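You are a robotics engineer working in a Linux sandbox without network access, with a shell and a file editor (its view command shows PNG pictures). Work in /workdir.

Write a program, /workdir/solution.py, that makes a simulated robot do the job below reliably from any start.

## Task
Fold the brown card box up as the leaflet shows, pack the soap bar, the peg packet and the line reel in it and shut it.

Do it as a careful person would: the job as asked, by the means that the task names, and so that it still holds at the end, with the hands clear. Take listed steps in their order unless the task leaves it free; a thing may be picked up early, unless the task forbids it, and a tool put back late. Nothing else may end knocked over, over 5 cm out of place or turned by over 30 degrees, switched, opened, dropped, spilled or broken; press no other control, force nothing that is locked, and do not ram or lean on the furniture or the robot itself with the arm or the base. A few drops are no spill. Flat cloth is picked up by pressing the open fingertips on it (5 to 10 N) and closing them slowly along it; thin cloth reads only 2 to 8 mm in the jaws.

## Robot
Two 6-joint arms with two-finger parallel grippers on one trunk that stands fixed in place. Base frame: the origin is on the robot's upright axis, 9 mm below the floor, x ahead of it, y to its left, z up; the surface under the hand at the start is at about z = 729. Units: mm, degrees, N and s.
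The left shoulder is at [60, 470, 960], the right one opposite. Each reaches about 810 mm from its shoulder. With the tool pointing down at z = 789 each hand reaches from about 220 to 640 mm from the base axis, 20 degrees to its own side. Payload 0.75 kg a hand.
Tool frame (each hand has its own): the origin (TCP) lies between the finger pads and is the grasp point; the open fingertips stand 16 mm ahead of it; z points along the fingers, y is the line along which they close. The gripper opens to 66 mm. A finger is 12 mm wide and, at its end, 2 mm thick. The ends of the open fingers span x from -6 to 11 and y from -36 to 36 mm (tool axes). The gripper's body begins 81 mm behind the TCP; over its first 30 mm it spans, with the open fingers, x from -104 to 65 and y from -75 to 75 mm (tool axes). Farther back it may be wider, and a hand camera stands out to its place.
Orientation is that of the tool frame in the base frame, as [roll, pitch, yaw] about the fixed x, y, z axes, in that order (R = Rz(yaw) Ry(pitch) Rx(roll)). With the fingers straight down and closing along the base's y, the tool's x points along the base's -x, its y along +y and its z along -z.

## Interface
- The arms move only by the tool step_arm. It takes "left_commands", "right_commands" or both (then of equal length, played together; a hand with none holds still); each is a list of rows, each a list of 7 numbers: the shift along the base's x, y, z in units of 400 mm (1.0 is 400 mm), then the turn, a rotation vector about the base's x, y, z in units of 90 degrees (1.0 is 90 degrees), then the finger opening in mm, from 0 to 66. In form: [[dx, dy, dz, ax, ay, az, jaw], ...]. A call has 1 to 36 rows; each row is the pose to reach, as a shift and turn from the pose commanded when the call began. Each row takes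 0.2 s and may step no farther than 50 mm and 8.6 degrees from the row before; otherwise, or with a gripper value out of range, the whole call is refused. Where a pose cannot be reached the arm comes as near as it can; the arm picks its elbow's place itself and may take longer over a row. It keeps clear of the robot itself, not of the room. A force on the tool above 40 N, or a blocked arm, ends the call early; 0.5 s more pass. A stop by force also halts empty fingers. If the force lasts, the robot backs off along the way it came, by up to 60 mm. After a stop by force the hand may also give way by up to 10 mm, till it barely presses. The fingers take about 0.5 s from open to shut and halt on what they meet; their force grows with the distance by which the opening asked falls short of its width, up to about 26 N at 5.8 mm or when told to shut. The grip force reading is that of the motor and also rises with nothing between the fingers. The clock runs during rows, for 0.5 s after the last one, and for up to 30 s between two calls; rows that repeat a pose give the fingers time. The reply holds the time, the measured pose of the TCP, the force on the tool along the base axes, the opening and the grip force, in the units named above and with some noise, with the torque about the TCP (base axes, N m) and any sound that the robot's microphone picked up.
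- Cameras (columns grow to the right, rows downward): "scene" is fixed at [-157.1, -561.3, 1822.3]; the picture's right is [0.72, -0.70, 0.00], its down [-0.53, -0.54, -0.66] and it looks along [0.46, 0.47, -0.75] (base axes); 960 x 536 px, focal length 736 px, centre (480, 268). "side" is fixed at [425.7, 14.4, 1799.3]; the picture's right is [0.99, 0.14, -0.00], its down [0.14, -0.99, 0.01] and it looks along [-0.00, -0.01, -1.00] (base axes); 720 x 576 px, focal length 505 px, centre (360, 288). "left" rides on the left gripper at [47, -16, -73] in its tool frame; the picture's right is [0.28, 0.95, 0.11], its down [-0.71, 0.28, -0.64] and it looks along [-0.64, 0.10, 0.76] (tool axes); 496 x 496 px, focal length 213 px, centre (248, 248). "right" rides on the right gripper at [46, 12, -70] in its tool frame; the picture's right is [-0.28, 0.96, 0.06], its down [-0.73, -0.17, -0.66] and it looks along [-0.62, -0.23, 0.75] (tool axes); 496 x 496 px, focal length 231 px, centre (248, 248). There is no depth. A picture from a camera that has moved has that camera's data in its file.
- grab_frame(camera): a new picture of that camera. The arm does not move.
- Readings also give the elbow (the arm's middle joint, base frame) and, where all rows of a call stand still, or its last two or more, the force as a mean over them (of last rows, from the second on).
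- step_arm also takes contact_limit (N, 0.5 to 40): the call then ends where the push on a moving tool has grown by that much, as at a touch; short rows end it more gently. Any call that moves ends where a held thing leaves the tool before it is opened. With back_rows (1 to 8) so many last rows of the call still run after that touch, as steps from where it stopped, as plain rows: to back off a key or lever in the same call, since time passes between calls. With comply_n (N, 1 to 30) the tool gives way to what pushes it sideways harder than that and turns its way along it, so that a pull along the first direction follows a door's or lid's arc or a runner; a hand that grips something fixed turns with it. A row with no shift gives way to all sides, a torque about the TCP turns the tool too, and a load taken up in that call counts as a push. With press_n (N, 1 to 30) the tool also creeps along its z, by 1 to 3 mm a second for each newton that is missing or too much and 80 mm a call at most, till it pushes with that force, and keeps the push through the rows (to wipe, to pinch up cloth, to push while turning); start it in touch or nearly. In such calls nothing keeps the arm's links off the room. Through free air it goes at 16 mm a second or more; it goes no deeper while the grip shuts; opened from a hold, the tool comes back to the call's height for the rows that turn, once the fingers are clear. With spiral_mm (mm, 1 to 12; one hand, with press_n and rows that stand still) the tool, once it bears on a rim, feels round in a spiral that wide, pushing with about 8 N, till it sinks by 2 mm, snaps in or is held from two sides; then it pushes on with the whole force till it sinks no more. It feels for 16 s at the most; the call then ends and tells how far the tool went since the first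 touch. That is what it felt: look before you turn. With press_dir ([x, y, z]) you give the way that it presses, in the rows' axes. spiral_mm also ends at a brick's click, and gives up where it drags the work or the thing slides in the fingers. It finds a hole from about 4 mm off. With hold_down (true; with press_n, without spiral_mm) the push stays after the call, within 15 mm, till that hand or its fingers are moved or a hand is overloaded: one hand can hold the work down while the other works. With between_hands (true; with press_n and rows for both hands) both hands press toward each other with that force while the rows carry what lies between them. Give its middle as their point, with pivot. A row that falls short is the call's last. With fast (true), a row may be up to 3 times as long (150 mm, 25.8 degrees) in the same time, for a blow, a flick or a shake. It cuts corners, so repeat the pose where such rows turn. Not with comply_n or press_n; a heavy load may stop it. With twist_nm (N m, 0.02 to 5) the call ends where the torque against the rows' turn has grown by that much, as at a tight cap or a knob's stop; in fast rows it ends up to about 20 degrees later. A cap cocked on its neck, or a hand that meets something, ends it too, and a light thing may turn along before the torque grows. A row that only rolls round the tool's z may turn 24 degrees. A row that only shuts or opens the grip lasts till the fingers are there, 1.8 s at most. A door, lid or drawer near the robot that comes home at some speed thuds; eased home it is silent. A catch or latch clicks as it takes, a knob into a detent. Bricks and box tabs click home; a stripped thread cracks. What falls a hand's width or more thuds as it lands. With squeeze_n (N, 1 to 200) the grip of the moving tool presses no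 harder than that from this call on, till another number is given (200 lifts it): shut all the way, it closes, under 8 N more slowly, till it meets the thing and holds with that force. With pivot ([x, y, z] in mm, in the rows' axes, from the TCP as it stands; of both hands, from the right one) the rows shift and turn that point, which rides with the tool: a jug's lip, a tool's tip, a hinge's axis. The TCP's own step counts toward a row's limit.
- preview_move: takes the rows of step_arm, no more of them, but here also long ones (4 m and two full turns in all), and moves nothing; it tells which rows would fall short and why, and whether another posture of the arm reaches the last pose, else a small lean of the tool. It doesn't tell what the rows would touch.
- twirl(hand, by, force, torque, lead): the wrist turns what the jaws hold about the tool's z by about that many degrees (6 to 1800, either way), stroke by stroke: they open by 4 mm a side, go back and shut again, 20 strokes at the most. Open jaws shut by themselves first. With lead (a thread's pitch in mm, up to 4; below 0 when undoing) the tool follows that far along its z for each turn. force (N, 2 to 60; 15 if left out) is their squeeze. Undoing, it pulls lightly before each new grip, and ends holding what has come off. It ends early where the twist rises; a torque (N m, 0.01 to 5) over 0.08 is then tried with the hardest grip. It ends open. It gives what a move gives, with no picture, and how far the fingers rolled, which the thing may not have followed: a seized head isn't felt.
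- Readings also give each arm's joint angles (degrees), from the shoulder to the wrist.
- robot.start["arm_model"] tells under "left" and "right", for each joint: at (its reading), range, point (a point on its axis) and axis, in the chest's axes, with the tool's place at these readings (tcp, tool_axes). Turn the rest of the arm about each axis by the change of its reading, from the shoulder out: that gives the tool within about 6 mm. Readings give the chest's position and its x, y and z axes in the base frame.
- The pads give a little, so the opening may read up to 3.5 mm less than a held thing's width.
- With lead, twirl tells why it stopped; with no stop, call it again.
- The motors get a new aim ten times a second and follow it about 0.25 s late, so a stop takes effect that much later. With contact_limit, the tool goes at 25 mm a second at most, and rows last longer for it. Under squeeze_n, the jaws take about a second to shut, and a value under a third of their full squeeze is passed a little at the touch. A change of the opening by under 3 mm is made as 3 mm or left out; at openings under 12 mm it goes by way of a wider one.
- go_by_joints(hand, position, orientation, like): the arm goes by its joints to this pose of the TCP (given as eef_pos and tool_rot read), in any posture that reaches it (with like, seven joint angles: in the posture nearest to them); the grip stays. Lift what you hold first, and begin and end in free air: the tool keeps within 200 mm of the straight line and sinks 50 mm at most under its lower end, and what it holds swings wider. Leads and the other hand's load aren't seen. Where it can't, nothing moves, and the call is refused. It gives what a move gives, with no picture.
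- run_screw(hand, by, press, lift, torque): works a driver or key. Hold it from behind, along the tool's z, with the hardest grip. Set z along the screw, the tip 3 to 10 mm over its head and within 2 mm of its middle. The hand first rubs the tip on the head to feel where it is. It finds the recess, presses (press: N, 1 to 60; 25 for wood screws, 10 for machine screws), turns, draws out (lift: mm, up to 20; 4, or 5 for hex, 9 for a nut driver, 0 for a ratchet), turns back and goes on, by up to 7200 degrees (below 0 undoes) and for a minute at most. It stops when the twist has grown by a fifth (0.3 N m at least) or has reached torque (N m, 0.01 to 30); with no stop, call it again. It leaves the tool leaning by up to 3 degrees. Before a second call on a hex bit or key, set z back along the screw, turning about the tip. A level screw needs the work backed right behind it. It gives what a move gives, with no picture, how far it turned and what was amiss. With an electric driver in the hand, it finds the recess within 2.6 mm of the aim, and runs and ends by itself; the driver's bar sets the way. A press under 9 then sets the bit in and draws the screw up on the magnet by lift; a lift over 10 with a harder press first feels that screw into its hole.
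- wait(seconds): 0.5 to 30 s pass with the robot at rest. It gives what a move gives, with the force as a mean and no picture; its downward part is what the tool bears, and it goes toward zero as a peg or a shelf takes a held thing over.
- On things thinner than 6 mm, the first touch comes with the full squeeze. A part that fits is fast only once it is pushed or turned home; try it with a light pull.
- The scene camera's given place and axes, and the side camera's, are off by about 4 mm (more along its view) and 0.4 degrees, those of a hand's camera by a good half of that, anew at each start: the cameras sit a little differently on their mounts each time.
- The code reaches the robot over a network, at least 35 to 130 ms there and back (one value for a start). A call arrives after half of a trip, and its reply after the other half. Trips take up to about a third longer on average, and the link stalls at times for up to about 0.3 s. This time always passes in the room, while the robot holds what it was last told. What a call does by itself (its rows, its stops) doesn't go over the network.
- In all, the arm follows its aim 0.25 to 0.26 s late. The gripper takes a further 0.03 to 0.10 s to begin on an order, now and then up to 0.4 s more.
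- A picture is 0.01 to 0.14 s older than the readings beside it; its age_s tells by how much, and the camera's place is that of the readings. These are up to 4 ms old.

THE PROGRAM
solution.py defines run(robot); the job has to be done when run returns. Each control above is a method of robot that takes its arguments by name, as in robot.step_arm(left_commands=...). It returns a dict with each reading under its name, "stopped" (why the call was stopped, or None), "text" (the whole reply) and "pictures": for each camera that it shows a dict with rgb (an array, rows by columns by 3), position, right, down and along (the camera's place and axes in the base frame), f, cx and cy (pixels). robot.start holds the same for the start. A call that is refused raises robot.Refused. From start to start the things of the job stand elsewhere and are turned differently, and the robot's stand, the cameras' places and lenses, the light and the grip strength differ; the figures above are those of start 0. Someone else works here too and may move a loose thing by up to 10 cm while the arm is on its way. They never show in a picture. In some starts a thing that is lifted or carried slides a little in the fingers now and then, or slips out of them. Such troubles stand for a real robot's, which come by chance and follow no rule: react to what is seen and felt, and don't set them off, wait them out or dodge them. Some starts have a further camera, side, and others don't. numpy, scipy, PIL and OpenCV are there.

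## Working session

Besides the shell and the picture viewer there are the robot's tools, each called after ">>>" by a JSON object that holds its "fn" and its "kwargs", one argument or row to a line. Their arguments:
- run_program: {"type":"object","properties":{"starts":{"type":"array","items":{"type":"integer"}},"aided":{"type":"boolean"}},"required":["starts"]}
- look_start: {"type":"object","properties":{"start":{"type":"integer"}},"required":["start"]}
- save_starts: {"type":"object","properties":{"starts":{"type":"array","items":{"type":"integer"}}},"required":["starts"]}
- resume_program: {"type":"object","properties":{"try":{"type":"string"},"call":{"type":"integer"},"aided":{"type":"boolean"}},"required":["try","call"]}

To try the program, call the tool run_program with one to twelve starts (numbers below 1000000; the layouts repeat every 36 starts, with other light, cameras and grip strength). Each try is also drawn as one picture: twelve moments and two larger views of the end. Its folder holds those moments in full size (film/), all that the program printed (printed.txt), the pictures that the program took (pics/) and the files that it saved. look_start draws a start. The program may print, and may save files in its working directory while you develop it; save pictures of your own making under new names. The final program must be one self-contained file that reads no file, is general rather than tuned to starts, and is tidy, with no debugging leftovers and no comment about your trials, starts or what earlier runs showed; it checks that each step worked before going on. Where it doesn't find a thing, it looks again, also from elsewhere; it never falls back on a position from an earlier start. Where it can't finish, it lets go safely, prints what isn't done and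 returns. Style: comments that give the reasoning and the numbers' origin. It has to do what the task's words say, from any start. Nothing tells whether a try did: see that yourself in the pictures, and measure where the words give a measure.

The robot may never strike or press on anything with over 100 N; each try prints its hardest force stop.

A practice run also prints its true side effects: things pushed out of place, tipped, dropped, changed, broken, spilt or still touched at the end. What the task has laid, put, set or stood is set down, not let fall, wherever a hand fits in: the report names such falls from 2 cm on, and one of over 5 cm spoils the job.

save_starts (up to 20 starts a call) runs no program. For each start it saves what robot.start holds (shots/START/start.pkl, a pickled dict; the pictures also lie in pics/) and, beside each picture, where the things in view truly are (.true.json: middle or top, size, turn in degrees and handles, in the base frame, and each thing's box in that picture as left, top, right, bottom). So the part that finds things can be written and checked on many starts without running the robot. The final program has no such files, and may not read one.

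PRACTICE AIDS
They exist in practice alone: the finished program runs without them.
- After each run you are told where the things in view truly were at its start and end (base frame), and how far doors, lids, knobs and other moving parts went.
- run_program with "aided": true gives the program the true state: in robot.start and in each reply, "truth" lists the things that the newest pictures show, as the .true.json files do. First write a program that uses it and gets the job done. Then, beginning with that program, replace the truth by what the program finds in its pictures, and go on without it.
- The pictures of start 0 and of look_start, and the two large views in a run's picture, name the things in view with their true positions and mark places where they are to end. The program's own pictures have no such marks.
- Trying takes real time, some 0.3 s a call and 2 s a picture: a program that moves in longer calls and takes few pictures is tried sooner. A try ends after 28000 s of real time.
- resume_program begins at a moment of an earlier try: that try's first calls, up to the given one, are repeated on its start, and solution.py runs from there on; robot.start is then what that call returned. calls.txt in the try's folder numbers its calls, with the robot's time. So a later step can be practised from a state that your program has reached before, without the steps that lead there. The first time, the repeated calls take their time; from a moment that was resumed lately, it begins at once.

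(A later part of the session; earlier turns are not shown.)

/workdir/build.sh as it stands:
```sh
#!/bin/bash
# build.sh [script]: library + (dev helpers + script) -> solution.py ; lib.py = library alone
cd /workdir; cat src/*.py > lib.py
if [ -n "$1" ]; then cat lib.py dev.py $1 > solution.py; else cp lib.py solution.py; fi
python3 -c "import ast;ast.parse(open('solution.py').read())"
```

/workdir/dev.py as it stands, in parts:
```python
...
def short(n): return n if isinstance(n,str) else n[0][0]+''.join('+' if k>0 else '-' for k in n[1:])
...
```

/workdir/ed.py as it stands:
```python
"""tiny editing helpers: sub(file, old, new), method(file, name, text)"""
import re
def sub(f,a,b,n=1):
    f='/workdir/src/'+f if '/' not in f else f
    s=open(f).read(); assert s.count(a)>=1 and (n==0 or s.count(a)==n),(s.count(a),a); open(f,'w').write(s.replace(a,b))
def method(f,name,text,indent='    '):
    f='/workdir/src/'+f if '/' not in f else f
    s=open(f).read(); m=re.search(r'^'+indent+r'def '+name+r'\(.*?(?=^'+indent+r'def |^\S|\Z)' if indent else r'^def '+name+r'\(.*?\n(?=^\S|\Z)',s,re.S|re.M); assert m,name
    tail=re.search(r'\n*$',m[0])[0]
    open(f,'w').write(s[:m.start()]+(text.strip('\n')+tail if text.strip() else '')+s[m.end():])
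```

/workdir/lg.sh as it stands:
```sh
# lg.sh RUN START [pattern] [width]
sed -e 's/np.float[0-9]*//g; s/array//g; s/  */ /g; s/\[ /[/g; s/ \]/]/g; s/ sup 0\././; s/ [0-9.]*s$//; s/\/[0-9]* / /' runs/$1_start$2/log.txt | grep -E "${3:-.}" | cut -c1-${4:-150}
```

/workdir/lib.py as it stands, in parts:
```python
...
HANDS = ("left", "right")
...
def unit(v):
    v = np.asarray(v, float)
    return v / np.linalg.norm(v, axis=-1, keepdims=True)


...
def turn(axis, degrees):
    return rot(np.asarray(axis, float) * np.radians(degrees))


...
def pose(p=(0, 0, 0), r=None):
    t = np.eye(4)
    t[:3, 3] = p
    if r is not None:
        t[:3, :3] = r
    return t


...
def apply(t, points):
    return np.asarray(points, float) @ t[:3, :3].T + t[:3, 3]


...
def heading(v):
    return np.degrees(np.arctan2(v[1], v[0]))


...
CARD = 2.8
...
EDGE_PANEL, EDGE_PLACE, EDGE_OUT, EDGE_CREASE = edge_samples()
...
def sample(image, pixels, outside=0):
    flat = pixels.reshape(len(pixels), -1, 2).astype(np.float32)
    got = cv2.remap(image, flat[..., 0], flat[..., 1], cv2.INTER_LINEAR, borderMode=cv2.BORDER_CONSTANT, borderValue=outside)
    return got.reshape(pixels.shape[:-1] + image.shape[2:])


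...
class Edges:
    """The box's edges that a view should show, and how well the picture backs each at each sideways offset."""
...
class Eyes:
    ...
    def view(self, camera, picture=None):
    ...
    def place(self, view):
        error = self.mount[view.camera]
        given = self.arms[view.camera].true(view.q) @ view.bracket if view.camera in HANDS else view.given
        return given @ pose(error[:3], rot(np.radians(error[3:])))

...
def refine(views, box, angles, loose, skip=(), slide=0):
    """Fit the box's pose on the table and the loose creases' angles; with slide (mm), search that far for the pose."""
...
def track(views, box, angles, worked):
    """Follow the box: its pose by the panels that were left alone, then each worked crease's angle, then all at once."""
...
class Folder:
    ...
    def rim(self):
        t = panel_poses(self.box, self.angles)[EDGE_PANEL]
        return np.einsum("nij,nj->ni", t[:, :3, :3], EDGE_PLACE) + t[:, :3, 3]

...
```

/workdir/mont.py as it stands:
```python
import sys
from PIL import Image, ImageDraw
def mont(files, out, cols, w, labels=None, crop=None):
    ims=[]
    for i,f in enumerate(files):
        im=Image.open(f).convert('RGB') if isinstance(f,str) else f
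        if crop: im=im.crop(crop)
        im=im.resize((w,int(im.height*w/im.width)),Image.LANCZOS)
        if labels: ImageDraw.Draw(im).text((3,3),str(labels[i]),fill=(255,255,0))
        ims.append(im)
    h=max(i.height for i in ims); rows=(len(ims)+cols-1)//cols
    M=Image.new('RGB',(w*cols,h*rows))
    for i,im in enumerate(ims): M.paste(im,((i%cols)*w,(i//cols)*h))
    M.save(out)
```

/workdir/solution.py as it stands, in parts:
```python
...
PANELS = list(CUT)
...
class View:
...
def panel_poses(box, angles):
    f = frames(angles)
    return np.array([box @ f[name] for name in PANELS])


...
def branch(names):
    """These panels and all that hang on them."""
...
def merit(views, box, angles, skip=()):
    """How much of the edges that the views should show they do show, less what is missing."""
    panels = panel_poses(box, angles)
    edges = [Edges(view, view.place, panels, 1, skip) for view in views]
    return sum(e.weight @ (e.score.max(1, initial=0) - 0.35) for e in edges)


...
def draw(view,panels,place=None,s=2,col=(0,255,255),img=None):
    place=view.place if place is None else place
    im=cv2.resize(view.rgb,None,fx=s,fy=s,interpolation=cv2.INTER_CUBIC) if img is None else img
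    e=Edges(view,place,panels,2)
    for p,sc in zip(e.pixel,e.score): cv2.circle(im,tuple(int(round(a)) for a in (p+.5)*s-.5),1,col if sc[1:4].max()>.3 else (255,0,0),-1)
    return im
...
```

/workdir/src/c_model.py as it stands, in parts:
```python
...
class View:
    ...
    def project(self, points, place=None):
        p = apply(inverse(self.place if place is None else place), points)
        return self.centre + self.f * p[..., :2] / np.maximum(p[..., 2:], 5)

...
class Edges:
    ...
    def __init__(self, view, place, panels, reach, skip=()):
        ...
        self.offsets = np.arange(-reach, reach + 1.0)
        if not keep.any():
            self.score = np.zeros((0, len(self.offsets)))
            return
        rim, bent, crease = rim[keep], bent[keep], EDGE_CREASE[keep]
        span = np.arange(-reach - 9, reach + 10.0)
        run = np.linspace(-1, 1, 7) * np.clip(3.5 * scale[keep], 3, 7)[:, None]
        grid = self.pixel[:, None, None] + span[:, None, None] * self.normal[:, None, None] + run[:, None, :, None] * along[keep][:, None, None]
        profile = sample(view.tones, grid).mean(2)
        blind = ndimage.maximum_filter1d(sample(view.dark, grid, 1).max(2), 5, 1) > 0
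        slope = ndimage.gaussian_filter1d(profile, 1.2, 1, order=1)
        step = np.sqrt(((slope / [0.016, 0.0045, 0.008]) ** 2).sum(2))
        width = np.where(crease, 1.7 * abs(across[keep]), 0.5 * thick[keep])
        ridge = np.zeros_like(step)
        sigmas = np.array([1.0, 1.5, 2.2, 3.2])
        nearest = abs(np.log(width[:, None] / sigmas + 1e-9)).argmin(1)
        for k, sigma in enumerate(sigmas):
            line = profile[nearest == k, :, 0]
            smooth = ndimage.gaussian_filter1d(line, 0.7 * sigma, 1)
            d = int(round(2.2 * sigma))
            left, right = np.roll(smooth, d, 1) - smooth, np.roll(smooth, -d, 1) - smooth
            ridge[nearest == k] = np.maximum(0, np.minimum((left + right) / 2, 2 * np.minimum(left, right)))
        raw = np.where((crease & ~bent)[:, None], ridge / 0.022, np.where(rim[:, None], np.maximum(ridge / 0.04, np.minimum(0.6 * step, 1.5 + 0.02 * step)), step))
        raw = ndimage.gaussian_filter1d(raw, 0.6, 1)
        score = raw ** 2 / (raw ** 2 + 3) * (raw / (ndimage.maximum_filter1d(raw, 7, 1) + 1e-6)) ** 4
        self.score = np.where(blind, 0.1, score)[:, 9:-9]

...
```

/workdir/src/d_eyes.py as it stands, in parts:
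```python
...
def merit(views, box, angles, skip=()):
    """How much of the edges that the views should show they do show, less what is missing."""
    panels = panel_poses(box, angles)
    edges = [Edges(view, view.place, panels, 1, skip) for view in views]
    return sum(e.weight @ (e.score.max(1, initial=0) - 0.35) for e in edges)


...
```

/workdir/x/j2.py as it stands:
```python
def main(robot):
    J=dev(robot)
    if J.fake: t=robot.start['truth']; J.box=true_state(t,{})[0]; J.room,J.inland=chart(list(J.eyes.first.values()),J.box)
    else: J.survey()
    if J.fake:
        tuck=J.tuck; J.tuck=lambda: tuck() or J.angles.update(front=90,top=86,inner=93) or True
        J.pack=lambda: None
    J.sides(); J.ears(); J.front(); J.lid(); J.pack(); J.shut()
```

View /workdir/runs/116_start21/film.png

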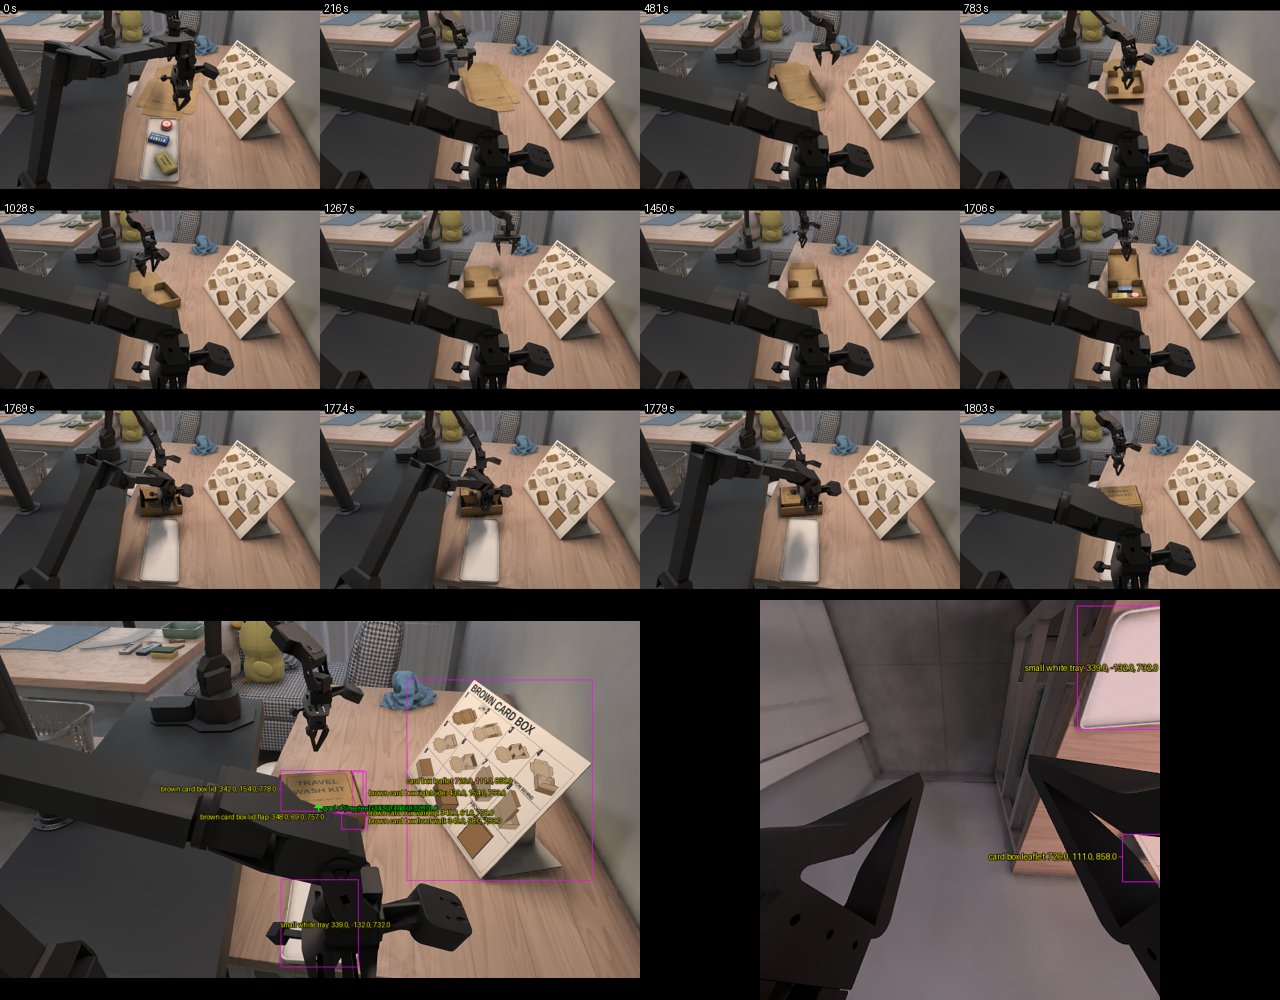

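```bash
cd /workdir && sh lg.sh 116 4 '' 150 | awk '/crease flap/{f=1} f' | grep -v '^ F\|carry\|fit ' | tail -22; echo; for s in 1 4 6 12 21 30 35 17; do echo == $s; sh lg.sh 116 $s 'BAD|force on|short|FAIL' 125 | grep -v ' top \['; done
```

```text
 # [29. 45. 118. 45. 33.]
 in -27.4,1.1 out -5.0,22.9 (102.4) P [0. 0. -17.] F [-3.2 4.4 21.9] o 31.2 g 0.1 flap=116 
951 t1677 flap [382.3 222.5] 0.7 w-=97 flap=68 w+=98 inner=94 e--=90 e+-=90 top=85 | err 0.7 w--4 w++4 inner+5 top+4.84
 # (-1, 1, -35) 0 [-0. 0.6 -0.8]
 MOVE 1688.3 row 15 (left hand): the held thing left the tool; the commanded [] 29 [320. 370. 811.]
 MOVE 1708.6 row 28 (left hand): the force on the tool passed its limit at 40 [] 36 [275. 186. 827.]
967 t1714 back [384.9 226.2] 0.2 w-=97 back=0 s-=92 w+=98 inner=94 e--=90 e+-=90 top=85 | err 0.5 s--3 w++4 inner+5 e---7 top+4.81
1061 t1917 pose [384.9 225.7] 0.1 w+=98 inner=94 e--=90 e+-=90 top=85 | err 0.6 s--3 w++6 inner+5 top+4.76
 # beside [345. 158.] 5 303
 # (('side', -1), 0, 0, 1) 0.0
1075 t1943 pose [348.4 160.3] 5.4 w+=98 inner=94 e--=90 e+-=90 top=85 | err 1.9 w++5 inner+6 top+3.79
 # crease front 0.3 (0, -1)
 # crease back 304.1 (0, -1)
 MOVE 1950.5 row 29 (left hand): the force on the tool passed its limit at 55 [] 30 [336. 528. 680.]
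 MOVE 1959.0 row 4 (left hand): the force on the tool passed its limit at 50 [] 36 [358. 273. 943.]
1087 up [1.3 1.4 -0.5] lid=0 flap=68 w-=97 w+=98 L [-427.3 -1.3] [0. 0. 0.] R [3.5 28.9] [0. 0. 0.]
1092 over [2.5 -2.1 -0.3] back=-0 lid=-0 w-=97 L [-126.2 82.7] [1. -1.4 0.2] R [6.9 23.3] [0. 0. 0.]
1095 horn [2.4 -1.7 -0.3] back=0 lid=-0 w-=97 L [-125.9 82.8] [0. -0.3 0.5] R [10.4 61.2] [-0. 0.1 0.2]
1097 horn [2.4 -1.7 -0.3] back=0 lid=-0 w-=97 L [-126.2 79.5] [0.1 -0.4 1.1] R [-2.1 61.3] [0.2 -0. 0.4]
1099 horn [2.4 -1.7 -0.3] back=0 lid=-0 w-=97 L [-125.6 78.3] [0.7 -1.2 0.8] R [-9.8 60.3] [0.4 0.1 0.6]
1101 horn [2.4 -1.7 -0.3] back=0 lid=-0 w-=97 L [-125.4 77.9] [1. -1.7 0.9] R [-16.1 59.3] [0.3 -0.2 0.9]
FAILED the left arm does not reach [340. 199. 809.] [31. 17. 126. 59. 28. 168.]

== 1
 MOVE 372.4 row 1 (left hand): the force on the tool passed its limit at 40 [] 7 [468. 314. 728.]
 MOVE 743.8 ["(row 1: the arm can't take that pose from this posture; short by 0.0 mm and 4.0 degrees)"] 7 [374. 163. 726.]
 MOVE 771.9 ["(row 1: the arm can't take that pose from this posture; short by 0.0 mm and 4.0 degrees)"] 7 [385. 165. 737.]
 MOVE 801.3 ["(row 1: the arm can't take that pose from this posture; short by 0.0 mm and 3.0 degrees)"] 1 [385. 194. 731.]
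628 t1120 front [312.1 136.3] 33.9 inner=79 top=32 front=52 | err 0.9 inner-11 top-28 front+15.58 1.0s BAD
819 t1420 front [330.5 134.4] 30.4 inner=79 top=33 front=52 | err 0.2 inner+9 top-13.74 1.0s BAD
FAILED the front wall's tabs do not click home
== 4
434 t791 e-- [397. 325.4] 2.1 e--=84 | err 0.8 e---87.69 0.8s BAD
 MOVE 1089.5 row 1 (left hand): the force on the tool passed its limit at 47 [] 1 [400. 291. 751.]
645 t1156 pose [325.7 141.9] 34.3 e+-=87 front=43 | err 0.5 e--+4 e+--8.69 0.2s BAD
 MOVE 1269.8 row 7 (left hand): the force on the tool passed its limit at 55 [] 7 [299. 456. 743.]
830 t1458 w+ [355.3 221.7] 1.2 w+=31 inner=94 e--=90 e+-=90 | err 1.2 w+-19 inner+9.79 0.6s BAD
848 t1487 w+ [349.5 218.7] 1.6 w+=39 | err 1.4 w+-41.77 0.6s BAD
 MOVE 1708.6 row 28 (left hand): the force on the tool passed its limit at 40 [] 36 [275. 186. 827.]
 MOVE 1950.5 row 29 (left hand): the force on the tool passed its limit at 55 [] 30 [336. 528. 680.]
 MOVE 1959.0 row 4 (left hand): the force on the tool passed its limit at 50 [] 36 [358. 273. 943.]
FAILED the left arm does not reach [340. 199. 809.] [31. 17. 126. 59. 28. 168.]
== 6
249 t429 s+ [368. 227.4] 14.9 e+-=-0 s+=75 e++=-0 | err 0.6 s++29 e++-3.68 1.7s BAD
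740 t1324 w+ [365.6 223.9] 1.5 top=82 e+-=90 w+=31 | err 1.1 top+3 s--3 w+-21.76 0.6s BAD
820 t1473 flap [380.4 223.4] 0.8 flap=27 w+=99 | err 1.4 flap-12 s--3 w++4.82 0.6s BAD
839 t1502 flap [381.3 215.4] 1.2 flap=43 | err 1.7 flap-35.80 0.6s BAD
1016 t1846 lid [344.8 87.1] -0.5 e-+=90 lid=92 e--=90 | err 2.8 e-+-5 lid-13 front+5.84 1.6s BAD
== 12
 MOVE 1013.6 row 4 (left hand): the force on the tool passed its limit at 49 [] 7 [372. 271. 740.]
FAILED the right arm does not reach [336. 73. 739.] [67. 67. 37. -13. 70. 53.]
== 21
 MOVE 177.6 row 3 (left hand): the force on the tool passed its limit at 40 [] 7 [293. 256. 749.]
 MOVE 323.6 ["(row 1: the arm can't take that pose from this posture; short by 0.0 mm and 4.0 degrees)"] 1 [458. 288. 740.]
 MOVE 354.4 ["(row 1: the arm can't take that pose from this posture; short by 0.0 mm and 3.0 degrees)"] 7 [474. 296. 741.]
 MOVE 384.5 ["(row 1: the arm can't take that pose from this posture; short by 0.0 mm and 3.0 degrees)"] 7 [458. 290. 746.]
 MOVE 412.9 ["(row 1: the arm can't take that pose from this posture; short by 0.0 mm and 3.0 degrees)"] 1 [427. 288. 738.]
518 t962 front [314.2 163.5] 23.6 inner=5 front=36 | err 4.1 inner-5 front+3.71 0.6s BAD
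 MOVE 1098.1 row 16 (left hand): the force on the tool passed its limit at 40 [] 16 [328. 464. 746.]
739 t1328 w+ [353.3 220.5] 3.9 inner=96 top=83 e+-=90 w+=88 front=90 e--=90 | err 1.7 inner-4 top+8.86 0.6s BAD
976 t1803 lid [342.3 148.2] 4.3 e-+=90 lid=92 top=83 e+-=90 e++=89 | err 3.9 e-+-4 lid-20 back+3 inner-3 top+4 front+4 e++-4.
== 30
 MOVE 376.1 row 1 (left hand): the force on the tool passed its limit at 40 [] 7 [468. 287. 739.]
 MOVE 1054.6 row 1 (left hand): the force on the tool passed its limit at 49 [] 1 [295. 386. 739.]
690 t1263 w+ [411.6 188.9] 16.5 w+=33 inner=98 top=81 e--=90 | err 1.1 w+-18 top-4.83 0.6s BAD
== 35
 MOVE 461.9 row 14 (left hand): the force on the tool passed its limit at 40 [] 14 [415. 226. 727.]
538 t1008 front [381.4 342.1] -3.1 inner=10 top=77 front=14 | err 0.5 inner-10 top+8.71 0.7s BAD
 MOVE 1385.4 ["(row 1: the arm can't take that pose from this posture; short by 0.0 mm and 3.0 degrees)"] 7 [467. 455. 728.]
883 t1629 flap [382. 213.4] 1.2 flap=50 inner=98 top=82 front=90 e+-=90 e--=90 | err 1.7 flap-28 top-4.79 0.7s BAD
== 17
 MOVE 361.8 row 15 (left hand): the force on the tool passed its limit at 40 [] 15 [459. 248. 740.]
 MOVE 402.1 ["(row 1: the arm can't take that pose from this posture; short by 0.0 mm and 3.0 degrees)"] 7 [458. 250. 739.]
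 MOVE 1194.7 row 10 (left hand): the force on the tool passed its limit at 46 [] 10 [322. 461. 755.]
 MOVE 1284.4 ["(row 1: the arm can't take that pose from this posture; short by 0.0 mm and 3.0 degrees)"] 7 [458. 464. 735.]
736 t1327 w+ [361.5 219.9] 1.3 w+=24 e--=90 | err 1.1 w+-13.82 0.6s BAD
1029 t1884 lid [344.5 90.5] -0.8 e-+=90 lid=93 e+-=90 e++=90 | err 2.0 e-+-7 lid-11 s-+3 top-3 e++-6.84 1.6s BAD
```

```bash
cd /workdir && sh lg.sh 116 6 '^[0-9].*\[|beside|spot' 80 | grep -v ' fit ' | cut -d'|' -f1 | head -60; sh lg.sh 116 21 '' 170 | tail -16
```

```text
 # spot [398 230 12] 0
49 t101 pose [397.1 234.4] 1.2 
59 t114 pose [383.8 234.6] 5.3 
69 t127 pose [397. 227.] 8.0 
79 t139 pose [392.7 229.1] 8.9 
106 t186 s- [397. 230.3] 8.8 s-=24 
128 t219 s- [408.7 232.3] 9.8 s-=40 
145 t243 s- [412.9 232.8] 9.8 e-+=-0 s-=75 e--=-0 
162 t275 s- [413.2 232.3] 9.8 e-+=-13 s-=88 e--=-12 
 # spot [392 230 15] 0
171 t294 pose [390.3 229.7] 14.5 
192 t335 s+ [386.8 229.] 14.8 s+=2 
215 t375 s+ [377.8 228.3] 14.7 s+=26 
234 t406 s+ [373.8 227.4] 14.7 s+=48 
249 t429 s+ [368. 227.4] 14.9 e+-=-0 s+=75 e++=-0 
266 t461 s+ [366.2 227.8] 14.8 e+-=-7 s+=86 e++=-7 
283 t493 s+ [363.5 227.8] 14.8 e+-=-13 s+=88 e++=-13 
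 # spot [400 320 0] 0
291 t508 pose [398.9 318.6] 0.6 
304 t540 e++ [400.6 314.] 3.3 e++=84 
317 t574 e-+ [403. 311.2] 2.3 e-+=85 
330 t609 e+- [411.8 327.3] -6.7 e+-=80 
338 t625 pose [400. 321.1] 0.3 
351 t658 e-- [400. 324.] 1.0 e--=86 
 # spot [380 310 0] 0
359 t673 pose [378.7 309.7] 0.1 
383 t716 top [378.8 318.7] -0.3 top=17 
401 t746 top [376.9 322.1] -0.4 top=32 
420 t775 top [377.6 335.] -0.7 top=37 
439 t804 top [376.9 345.4] -1.3 top=39 
459 t838 top [376.5 358.5] -1.6 top=78 
476 t868 top [376.9 359.] -1.7 top=84 
499 t912 front [376.5 371.1] -2.4 front=21 s+=85 
518 t945 front [375.4 372.7] -2.6 top=76 front=43 
526 t961 pose [375.9 371.2] -2.6 top=76 e+-=85 s+=88 
535 t980 pose [373.3 370.3] -3.0 
 # beside [315. 90.] 10 2
545 t1004 pose [312.7 93.6] 8.4 front=44 e--=86 
554 t1016 front [312.7 93.6] 8.4 front=44 e--=86 
597 t1076 pose [315.1 95.5] 8.2 inner=97 top=82 
 # spot [402 450 0] 0
605 t1092 pose [400.4 223.9] 0.1 inner=97 top=82 
633 t1133 w- [400.4 223.5] 0.1 w-=12 top=82 
652 t1165 w- [400.6 223.4] 0.1 w-=41 top=82 
669 t1198 w- [401.7 223.2] -0.1 w-=88 top=82 
685 t1227 w- [401.7 223.2] -0.1 w-=97 top=82 
 # spot [365 450 0] 0
693 t1242 pose [366.4 227.9] -0.3 top=82 
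718 t1282 w+ [360.4 227.] 0.1 top=82 e+-=90 w+=10 
740 t1324 w+ [365.6 223.9] 1.5 top=82 e+-=90 w+=31 
759 t1353 w+ [361. 222.3] 2.0 w+=44 
773 t1382 w+ [358.8 220.9] 3.0 w+=84 
791 t1420 w+ [357.2 220.6] 3.2 w+=99 
 # spot [380 450 0] 0
799 t1433 pose [378.8 225.9] 0.5 w+=99 
820 t1473 flap [380.4 223.4] 0.8 flap=27 w+=99 
839 t1502 flap [381.3 215.4] 1.2 flap=43 
856 t1532 flap [381.7 212.6] 1.4 flap=68 
868 t1566 back [380. 212.1] 1.6 back=34 
959 t1753 pose [380.1 212.1] 1.7 
934 t1741 pose [342.3 149.] 4.4 inner=96 top=83 e+-=90 w+=96 | err 0.5 inner-3 top+4.78
 # crease front 0.4 (0, -1)
 # crease back 0.4 (0, 1)
943 up [-0. 0.2 0.1] back=89 lid=6 flap=68 w-=94 w+=96 L [-171.3 177.8] [0. 0. 0.] R [3.1 30.5] [0. 0. 0.]
948 over [-0. -0.7 0.] back=90 lid=59 flap=68 w-=94 w+=96 L [-125.6 83.7] [2.4 -1.2 -1.6] R [3.1 30.6] [0. 0. 0.]
951 horn [-0. -0.7 0.1] back=90 lid=60 flap=68 w-=94 w+=96 L [-125.8 82.7] [1.8 -0.2 -1.3] R [10.1 60.7] [-0.4 -0.5 0.7]
953 horn [-0.1 -0.7 0.1] back=90 lid=61 flap=74 w-=94 w+=96 L [-125.6 80.9] [1.5 -0.1 -1.5] R [1.7 58.7] [-0.9 1.1 1.4]
955 horn [-0.1 -0.7 0.1] back=90 lid=63 flap=94 w-=94 w+=96 L [-124.7 79.7] [1.5 -0.5 -2.4] R [-8.9 59.5] [-1.5 1.1 2.1]
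957 horn [-0.1 -0.7 0.1] back=90 lid=64 flap=104 w-=94 w+=96 L [-124.3 78.9] [1. 0. -2.2] R [-15.8 59.5] [-1.6 1.1 2.3]
959 horn [0. -0.6 0.1] back=90 lid=69 flap=109 w-=94 w+=96 L [-122.1 74.1] [1. -0.3 -3.2] R [-19. 54.9] [-2.1 -1.7 4.2]
961 horn [0. -0.6 0.] back=90 lid=78 flap=112 w-=94 w+=96 L [-119.9 66.3] [0.5 0.3 -2.3] R [-16.5 58.] [-2. -2.5 3.9]
963 horn [0. -0.6 0.1] back=87 lid=87 flap=91 w-=94 w+=96 L [-120. 59.6] [-0.2 0.3 -0.5] R [-9.4 58.8] [-2.2 -2.4 3.3]
965 out [0.2 2.1 4.] back=87 lid=87 flap=91 w-=94 w+=96 L [-119.8 59.2] [-0.2 0.3 -0.5] R [88. 131.9] [0. 0. 0.]
970 pressed [0.1 2. 4.] back=88 lid=92 flap=88 w-=94 w+=96 L [-118.6 53.8] [0.3 0.1 1.3] R [88.2 131.9] [0. 0. 0.]
973 free [-0.1 2.1 4.] back=88 lid=92 flap=88 w-=94 w+=96 L [-272.4 239.9] [0. 0. 0.] R [526.3 219.4] [0. 0. 0.]
976 t1803 lid [342.3 148.2] 4.3 e-+=90 lid=92 top=83 e+-=90 e++=89 | err 3.9 e-+-4 lid-20 back+3 inner-3 top+4 front+4 e++-4.78 1.7s BAD
```

```bash
cd /workdir && cat > an25.py <<'EOF'
import sys,pickle,glob,numpy as np,runpy
S=runpy.run_path('solution.py'); globals().update({k:v for k,v in S.items() if k[:2]!='__'})
from mont import mont; from PIL import Image
def load(f):
    D=pickle.load(open(f,'rb')); V=[]
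    for cam,rgb,ff,c,pl in D['views']:
        v=View(dict(rgb=rgb,right=pl[:3,0],down=pl[:3,1],along=pl[:3,2],position=pl[:3,3],f=ff,cx=c[0]+.5,cy=c[1]+.5)); v.camera=cam; V.append(v)
    return D,V
def find(a):
    r,s,n=a.split('/'); return min((f for f in glob.glob(f'runs/{r}_start{s}/look*.pkl') if int(f[-8:-4])>=int(n)))
if __name__=='__main__':
  ims=[]
  for f in sys.argv[1:]:
    D,V=load(find(f)); n=D['worked'][0]; B,A=D['got']; t=D['true'][1].get(n,0)
    skip=set(PANELS)-set(branch([n]))|set(branch(D['worked'][1:]))
    print(f,n,round(t),round(A[n]),[(v.camera,float(round(merit([v],B,{**A,n:t},skip),1)),float(round(merit([v],B,A,skip),1))) for v in V])
    for v in V[:2]: ims.append(Image.fromarray(draw(v,panel_poses(B,{**A,n:t}))[:620]))
  mont(ims,'v/a.png',2,760)
EOF
python3 an25.py 116/4/848 116/6/839 116/4/434
```

```text
116/4/848 ('wing', 1) 39 -2 [('left', 6.9, 14.0), ('left', -1.4, 4.1), ('scene', 3.2, 3.2), ('side', 1.7, 5.6)]
116/6/839 flap 43 9 [('left', 18.2, 19.5), ('left', 3.5, 4.6), ('scene', 3.0, 3.3), ('side', 15.3, 16.7)]
116/4/434 ('ear', -1, -1) 84 -3 [('left', -1.7, 0.7), ('left', 6.3, 1.2), ('scene', -0.6, 0.9), ('side', -2.3, -0.3)]
```

View /workdir/v/a.png

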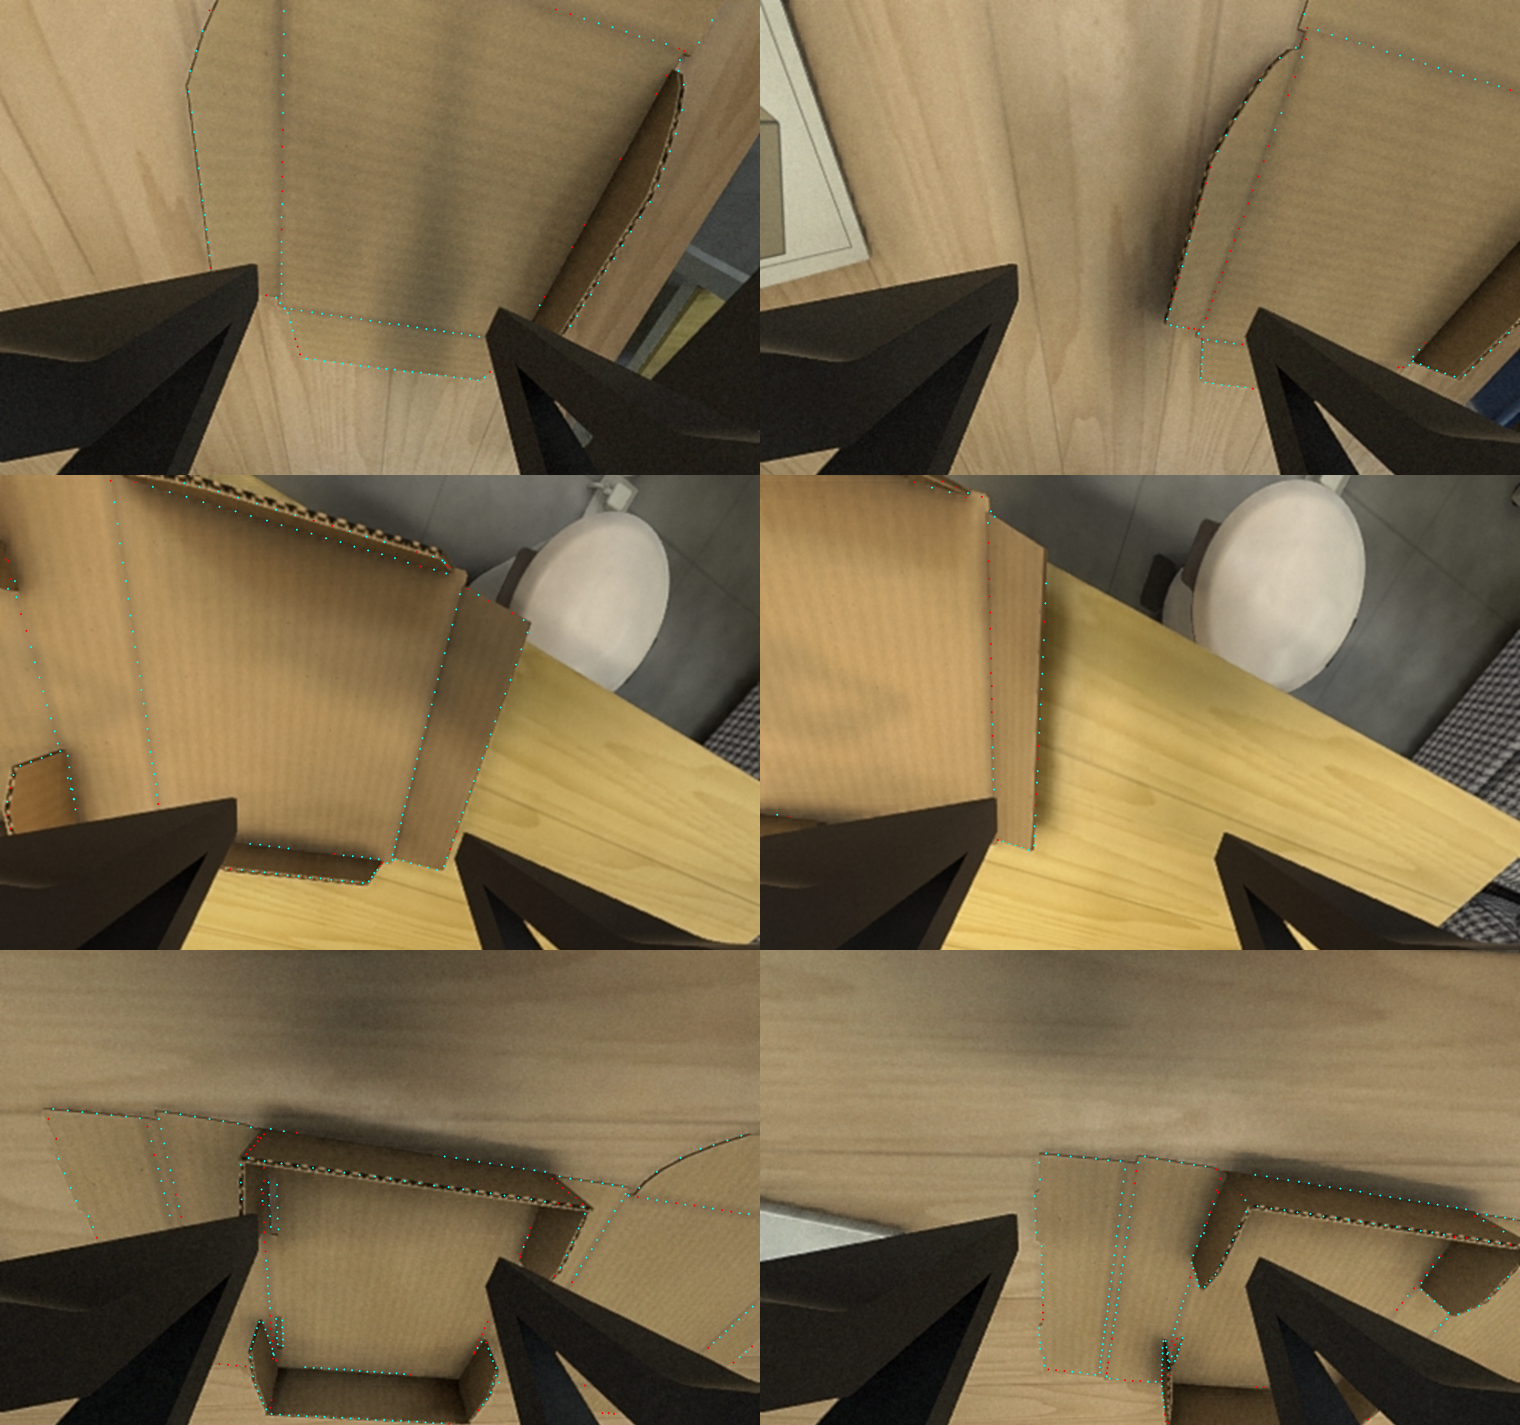

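```bash
cd /workdir && cat > an26.py <<'EOF'
# tracker benchmark over saved looks: python3 an26.py RUN [RUN..]
import os; os.environ['OMP_NUM_THREADS']=os.environ['OPENBLAS_NUM_THREADS']='1'
from an25 import *; from multiprocessing import Pool; import cv2; cv2.setNumThreads(1)
def one(f):
    D,V=load(f); B,T,C=D['true']
    if B is None or not D['worked'] or D['worked'][0] in SKIP: return
    b,A,s=track(V,*D['before'],D['worked'])
    tot=lambda A,n:A.get(n,0)+(.88*A.get('inner',0) if n=='top' else 0)
    E={n:(round(tot(T,n)),round(tot(A,n))) for n in D['worked'] if n in C and n!='inner'}
    if 'top' in E and 'inner' in T and abs(A.get('inner',0)-T['inner'])>30: E['inner']=(round(T['inner']),round(A.get('inner',0)))
    ends=[[0,-150,0],[0,250,0]]
    return f[5:-4].replace('_start','/').replace('look',''),E,np.linalg.norm(apply(B,ends)-apply(b,ends),axis=1).max(),s
SKIP=os.environ.get('SKIP','').split()
if __name__=='__main__':
    fs=sorted(f for r in sys.argv[1:] for f in glob.glob(f'runs/{r}_start*/look*.pkl'))
    R=[r for r in Pool(2).map(one,fs,8) if r]
    e=np.array([a-t for r in R for t,a in r[1].values()])
    print(len(R),'looks; >3:',(abs(e)>3).sum(),'>6:',(abs(e)>6).sum(),'>12:',(abs(e)>12).sum())
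    print('; '.join(r[0]+' '+' '.join(f'{short(n)} {t}>{a}' for n,(t,a) in r[1].items() if abs(t-a)>6) for r in R if any(abs(t-a)>6 for t,a in r[1].values())))
    for k in 'swfbte':
        d=np.array([(a-t) for r in R for n,(t,a) in r[1].items() if short(n)[0]==k and t>60 and abs(a-t)<9])
        if len(d): print(k,len(d),round(d.mean(),1),round(d.std(),1),end=' | ')
EOF
time python3 an26.py 116 114
```

```text
446 looks; >3: 49 >6: 26 >12: 20
114/1/0584 w- 9>2; 114/12/0128 e-+ -1>-30; 114/12/0323 e+- 81>-3; 114/22/0588 w- 29>-1; 114/4/0155 s- 88>74; 114/4/0259 s+ 86>79; 116/1/0474 top 78>67 inner 75>28; 116/1/0632 front 52>67 top 102>63; 116/12/0484 inner 81>36; 116/17/0740 w+ 24>11; 116/17/1033 lid 93>82; 116/21/0980 lid 92>72; 116/30/0694 w+ 33>14; 116/35/0887 flap 50>22; 116/4/0438 e-- 84>-3; 116/4/0834 w+ 31>11; 116/4/0852 w+ 39>-2; 116/4/0887 w+ 98>106; 116/6/0253 s+ 75>104; 116/6/0405 top 34>20; 116/6/0744 w+ 31>10; 116/6/0824 flap 27>15; 116/6/0843 flap 43>9; 116/6/1020 lid 92>79
s 72 -1.0 1.4 | w 26 -0.1 2.3 | f 7 -1.3 0.7 | t 23 -0.7 1.1 | e 56 -0.1 0.9 | 
real	3m2.980s
user	5m47.474s
sys	0m2.665s
```

```bash
cd /workdir && cat > an27.py <<'EOF'
# per-class statistics of the edge score at the true state, on and off the edge
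import os; os.environ['OMP_NUM_THREADS']='1'
from an25 import *
import random; random.seed(1)
fs=random.sample(sorted(glob.glob('runs/116_start*/look*.pkl')),90); rows={}
for f in fs:
    D,V=load(f); B,T,C=D['true']
    if B is None or T.get('lid',0)>50: continue
    T={n:a for n,a in T.items()}
    for v in V:
        b,A,s=refine([v],pose([*B[:2,3],D['got'][0][2,3]],turn(Z,heading(B[:3,0]))),T,[])
        P=panel_poses(b,T); e=Edges(v,v.place,P,8); t=P[e.panel]; mid=np.einsum('nij,nj->ni',t[:,:3,:3],e.local)+t[:,:3,3]
        sight=unit(v.place[:3,3]-mid); out=np.einsum('nij,nj->ni',t[:,:3,:3],EDGE_OUT[e.index]); facing=(sight*out).sum(1); px=v.f/np.linalg.norm(v.place[:3,3]-mid,axis=1)*CARD*facing
        ang=np.array([abs(T.get(PANELS[k],0)) for k in e.panel])
        cls=np.where(EDGE_CREASE[e.index],np.where(ang<20,'crease flat',np.where(ang<55,'crease 20-55','crease >55')),np.where(px<.35,'away',np.where(px<1.5,'rim<1.5',np.where(px<3,'rim<3',np.where(px<5,'rim<5','rim>5')))))
        for c,s,h in zip(cls,e.score,mid[:,2]-b[2,3]): rows.setdefault((v.camera if v.camera not in HANDS else 'hand',str(c),'up' if h>6 else 'low'),[]).append(s)
np.set_printoptions(precision=2)
for k in sorted(rows):
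    s=np.array(rows[k])
    if len(s)>150: print(k,len(s),s.mean(0)[[0,3,5,6,7,8,9,10,11,13,16]],round(s[:,7:10].max(1).mean(),2),round(s[:,:3].max(1).mean(),2))
EOF
python3 an27.py
```

```text
('hand', 'away', 'low') 9678 [0.09 0.12 0.1  0.16 0.38 0.63 0.37 0.1  0.03 0.04 0.06] 0.73 0.2
('hand', 'away', 'up') 1943 [0.11 0.08 0.06 0.12 0.41 0.69 0.34 0.1  0.05 0.06 0.09] 0.78 0.19
('hand', 'crease 20-55', 'low') 1343 [0.05 0.14 0.21 0.22 0.26 0.28 0.2  0.16 0.18 0.16 0.06] 0.45 0.12
('hand', 'crease >55', 'low') 3284 [0.11 0.14 0.08 0.12 0.37 0.74 0.42 0.1  0.05 0.19 0.16] 0.83 0.22
('hand', 'crease >55', 'up') 2538 [0.13 0.09 0.12 0.15 0.32 0.57 0.4  0.13 0.08 0.09 0.14] 0.73 0.2
('hand', 'crease flat', 'low') 12160 [0.02 0.02 0.04 0.05 0.18 0.33 0.16 0.05 0.02 0.03 0.02] 0.42 0.04
('hand', 'crease flat', 'up') 453 [0.01 0.01 0.04 0.08 0.16 0.33 0.32 0.14 0.04 0.01 0.01] 0.49 0.02
('hand', 'rim<1.5', 'low') 1380 [0.03 0.09 0.04 0.05 0.16 0.65 0.25 0.06 0.03 0.02 0.03] 0.75 0.09
('hand', 'rim<1.5', 'up') 2502 [0.08 0.05 0.1  0.2  0.33 0.46 0.3  0.19 0.12 0.05 0.08] 0.58 0.12
('hand', 'rim<3', 'up') 3738 [0.07 0.06 0.18 0.26 0.38 0.46 0.24 0.17 0.14 0.08 0.06] 0.57 0.09
('hand', 'rim<5', 'up') 557 [0.07 0.12 0.18 0.25 0.36 0.42 0.27 0.17 0.13 0.09 0.07] 0.55 0.11
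('scene', 'away', 'low') 8785 [0.09 0.08 0.09 0.15 0.39 0.65 0.33 0.08 0.04 0.05 0.07] 0.74 0.17
('scene', 'away', 'up') 1404 [0.11 0.08 0.04 0.09 0.37 0.74 0.36 0.08 0.06 0.06 0.09] 0.81 0.19
('scene', 'crease 20-55', 'low') 596 [0.06 0.03 0.15 0.3  0.38 0.24 0.14 0.15 0.16 0.1  0.06] 0.5 0.09
('scene', 'crease >55', 'low') 3073 [0.13 0.09 0.07 0.11 0.43 0.81 0.28 0.06 0.05 0.15 0.25] 0.85 0.25
('scene', 'crease >55', 'up') 2142 [0.12 0.14 0.14 0.22 0.3  0.44 0.42 0.17 0.16 0.13 0.14] 0.71 0.19
('scene', 'crease flat', 'low') 12537 [0.01 0.03 0.01 0.02 0.07 0.39 0.07 0.01 0.02 0.03 0.01] 0.43 0.03
('scene', 'crease flat', 'up') 285 [0.02 0.01 0.   0.02 0.14 0.39 0.08 0.   0.   0.01 0.02] 0.47 0.04
('scene', 'rim<1.5', 'low') 3910 [0.04 0.07 0.03 0.05 0.13 0.67 0.26 0.04 0.02 0.02 0.03] 0.75 0.08
('scene', 'rim<1.5', 'up') 5023 [0.13 0.07 0.1  0.22 0.38 0.41 0.28 0.18 0.11 0.05 0.11] 0.5 0.18
('scene', 'rim<3', 'up') 670 [0.14 0.07 0.13 0.22 0.41 0.41 0.26 0.14 0.06 0.04 0.08] 0.52 0.18
('side', 'away', 'low') 12343 [0.09 0.09 0.12 0.13 0.34 0.67 0.34 0.07 0.04 0.05 0.08] 0.75 0.19
('side', 'away', 'up') 1896 [0.14 0.12 0.1  0.13 0.33 0.58 0.32 0.14 0.09 0.12 0.12] 0.7 0.27
('side', 'crease 20-55', 'low') 621 [0.08 0.05 0.11 0.27 0.4  0.3  0.16 0.21 0.19 0.11 0.08] 0.54 0.15
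('side', 'crease >55', 'low') 3419 [0.14 0.18 0.14 0.17 0.46 0.73 0.25 0.08 0.07 0.22 0.27] 0.8 0.32
('side', 'crease >55', 'up') 2386 [0.13 0.25 0.12 0.15 0.25 0.49 0.38 0.17 0.14 0.26 0.16] 0.67 0.28
('side', 'crease flat', 'low') 12016 [0.02 0.02 0.01 0.01 0.09 0.41 0.06 0.01 0.02 0.02 0.02] 0.45 0.07
('side', 'crease flat', 'up') 296 [0.03 0.01 0.01 0.01 0.1  0.34 0.1  0.01 0.01 0.02 0.02] 0.43 0.07
('side', 'rim<1.5', 'low') 500 [0.03 0.06 0.12 0.08 0.09 0.39 0.32 0.14 0.05 0.02 0.03] 0.54 0.06
('side', 'rim<1.5', 'up') 2981 [0.15 0.09 0.1  0.21 0.35 0.42 0.23 0.15 0.11 0.1  0.16] 0.54 0.22
('side', 'rim<3', 'up') 2575 [0.17 0.1  0.14 0.29 0.33 0.31 0.17 0.15 0.15 0.09 0.13] 0.46 0.22
```

```bash
cd /workdir && cp src/c_model.py /tmp/c_model.bak && cat > /tmp/e.py <<'EOF'
from ed import *
F='c_model.py'
sub(F,'''        profile = sample(view.tones, grid).mean(2)
''','''        patch = sample(view.tones, grid)
        profile = patch.mean(2)
        self.dbg = patch, np.sign(across[keep]), thick[keep], np.sign(((view.project(mid + up, place) - pixel) * normal).sum(1) * face)[keep]
''')
EOF
PYTHONPATH=. python3 /tmp/e.py; ./build.sh x/j2.py
sed -e 's/for c,s,h in zip(cls,e.score,/pa=e.dbg[0][:,9:-9,:,0]; sg=e.dbg[3]; pa=np.where(sg[:,None,None]>0,pa,pa[:,::-1]); g=pa.std(2); m=pa.mean(2); m=m-m[:,-1:]\n        for c,s,h in zip(cls,np.c_[g,m],/' -e 's/^    if len(s)>150: print.*/    if len(s)>150 and k[1][0] in "ra": print(k,np.median(s,0)[[0,3,5,6,7,8,9,10,11,13,16]],np.percentile(s[:,8],15).round(2),np.percentile(s[:,0],90).round(2),np.median(s,0)[17+np.array([0,3,5,6,7,8,9,10,11,13])])/' -e 's/,90); rows/,50); rows/' an27.py > /tmp/a27.py; PYTHONPATH=. python3 /tmp/a27.py | sed 's/0\././g; s/  */ /g'; cp /tmp/c_model.bak src/c_model.py
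```

```text
Traceback (most recent call last):
  File "/tmp/a27.py", line 3, in <module>
    from an25 import *
  File "/workdir/an25.py", line 2, in <module>
    S=runpy.run_path('solution.py'); globals().update({k:v for k,v in S.items() if k[:2]!='__'})
  File "solution.py", line 3, in <module>
    import cv2
ModuleNotFoundError: No module named 'cv2'
```

```bash
cd /workdir && echo $PYTHONPATH; cp /tmp/a27.py an28.py; python3 an28.py | sed 's/0\././g; s/  */ /g'
```

```text
('hand', 'away', 'low') [.02 .02 .02 .02 .03 .03 .02 .02 .01 .01 .01] .01 .06 [ .07 .07 .05 .06 .06 .01 -.02 -.01 -.01 -. ]
('hand', 'away', 'up') [.02 .02 .02 .03 .04 .05 .04 .03 .03 .03 .02] .02 .14 [ .09 .07 .05 .04 .03 -.02 -.01 -.01 -.01 -.01]
('hand', 'rim<1.5', 'low') [.01 .02 .02 .03 .05 .06 .05 .02 .02 .01 .01] .03 .04 [ . . -.01 -.02 -.11 -.3 -.14 -. . -. ]
('hand', 'rim<1.5', 'up') [.02 .02 .02 .02 .05 .08 .07 .04 .02 .02 .02] .03 .07 [.52 .51 .51 .5 .38 .08 .07 .05 .03 .02]
('hand', 'rim<3', 'up') [.02 .02 .03 .06 .17 .2 .14 .07 .03 .02 .02] .06 .06 [ .58 .57 .56 .42 .16 -.05 .09 .1 .06 .02]
('hand', 'rim<5', 'up') [.02 .02 .04 .09 .17 .21 .19 .1 .05 .02 .02] .03 .07 [ .34 .3 .31 .25 -.1 -.17 -.08 .06 .08 .02]
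('scene', 'away', 'low') [.02 .02 .02 .02 .03 .04 .02 .02 .02 .01 .01] .02 .09 [ .08 .08 .08 .08 .1 .02 -.03 -.02 -.01 -.01]
('scene', 'away', 'up') [.03 .03 .04 .04 .05 .07 .04 .04 .04 .03 .03] .03 .18 [ .05 .03 .02 .01 .01 -.05 -.03 -.03 -.03 -.02]
('scene', 'rim<1.5', 'low') [.02 .02 .02 .03 .05 .1 .05 .02 .02 .01 .01] .04 .06 [ .12 .08 .06 .09 .05 -.25 -.05 .01 . . ]
('scene', 'rim<1.5', 'up') [.02 .02 .02 .03 .07 .12 .08 .03 .02 .02 .02] .05 .09 [.47 .44 .43 .44 .41 .08 .09 .06 .05 .04]
('scene', 'rim<3', 'up') [.02 .02 .02 .03 .07 .15 .12 .02 .02 .01 .01] .07 .1 [ .24 .21 .23 .23 .27 -.04 .03 .08 .05 .03]
('side', 'away', 'low') [.02 .02 .02 .02 .03 .04 .03 .02 .02 .02 .02] .02 .06 [ .1 .08 .06 .07 .09 .01 -.04 -.02 -.01 -.01]
('side', 'away', 'up') [.04 .05 .05 .06 .09 .13 .13 .1 .08 .07 .05] .04 .26 [ .07 .05 . -.03 -.07 -.14 -.11 -.08 -.06 -.03]
('side', 'rim<1.5', 'low') [.02 .02 .03 .04 .06 .09 .06 .02 .02 .02 .02] .06 .06 [-.01 -.01 -.03 . .08 -.16 -.07 -. -. -. ]
('side', 'rim<1.5', 'up') [.02 .02 .02 .03 .08 .12 .08 .04 .03 .03 .03] .05 .11 [ .2 .14 .11 .12 .04 -.11 -.07 -.07 -.07 -.04]
('side', 'rim<3', 'up') [.02 .02 .03 .03 .12 .21 .1 .04 .03 .03 .03] .07 .08 [ .22 .16 .13 .13 .09 -.12 -.1 -.16 -.14 -.06]
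```

```bash
cd /workdir && cat > /tmp/e.py <<'EOF'
from ed import *
F='c_model.py'
sub(F,'''        profile = sample(view.tones, grid).mean(2)
''','''        patch = sample(view.tones, grid)
        profile, flutes = patch.mean(2), abs(np.diff(patch[..., 0], 2)).mean(2)
        flutes -= 1.5 * np.median(flutes, 1, keepdims=True)
''')
sub(F,'''        raw = np.where((crease & ~bent)[:, None], ridge / 0.022, np.where(rim[:, None], np.maximum(ridge / 0.04, np.minimum(0.6 * step, 1.5 + 0.02 * step)), step))
''','''        cut = np.maximum(ridge / 0.04, np.minimum(0.6 * step, 1.3 + 0.02 * step)) + np.maximum(0, flutes) / 0.04
        raw = np.where((crease & ~bent)[:, None], ridge / 0.022, np.where(rim[:, None], cut, step))
''')
sub(F,'< 0.94)','< 0.8)')
F='d_eyes.py'
sub(F,'return sum(e.weight @ (e.score.max(1, initial=0) - 0.35) for e in edges)','''return sum((e.weight * ~EDGE_CREASE[e.index]) @ (e.score.max(1, initial=0) - 0.35) for e in edges)''')
EOF
python3 /tmp/e.py; ./build.sh x/j2.py; time python3 an26.py 116 114
```

```text
446 looks; >3: 23 >6: 13 >12: 11
114/22/0485 front 43>31; 114/30/0467 front 45>35; 114/30/0484 front 52>38; 116/1/0474 inner 75>27; 116/1/0823 front 52>109 top 102>166; 116/12/0484 inner 81>34; 116/17/1033 lid 93>71; 116/21/0980 lid 92>72; 116/30/0473 front 42>29; 116/30/0933 lid 93>52; 116/35/1076 lid 91>70; 116/6/1020 lid 92>59
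s 74 -0.5 0.6 | w 26 -0.3 0.5 | f 7 -0.9 1.4 | t 24 -0.2 0.9 | e 58 -0.2 1.0 | 
real	2m47.616s
user	5m21.955s
sys	0m1.907s
```

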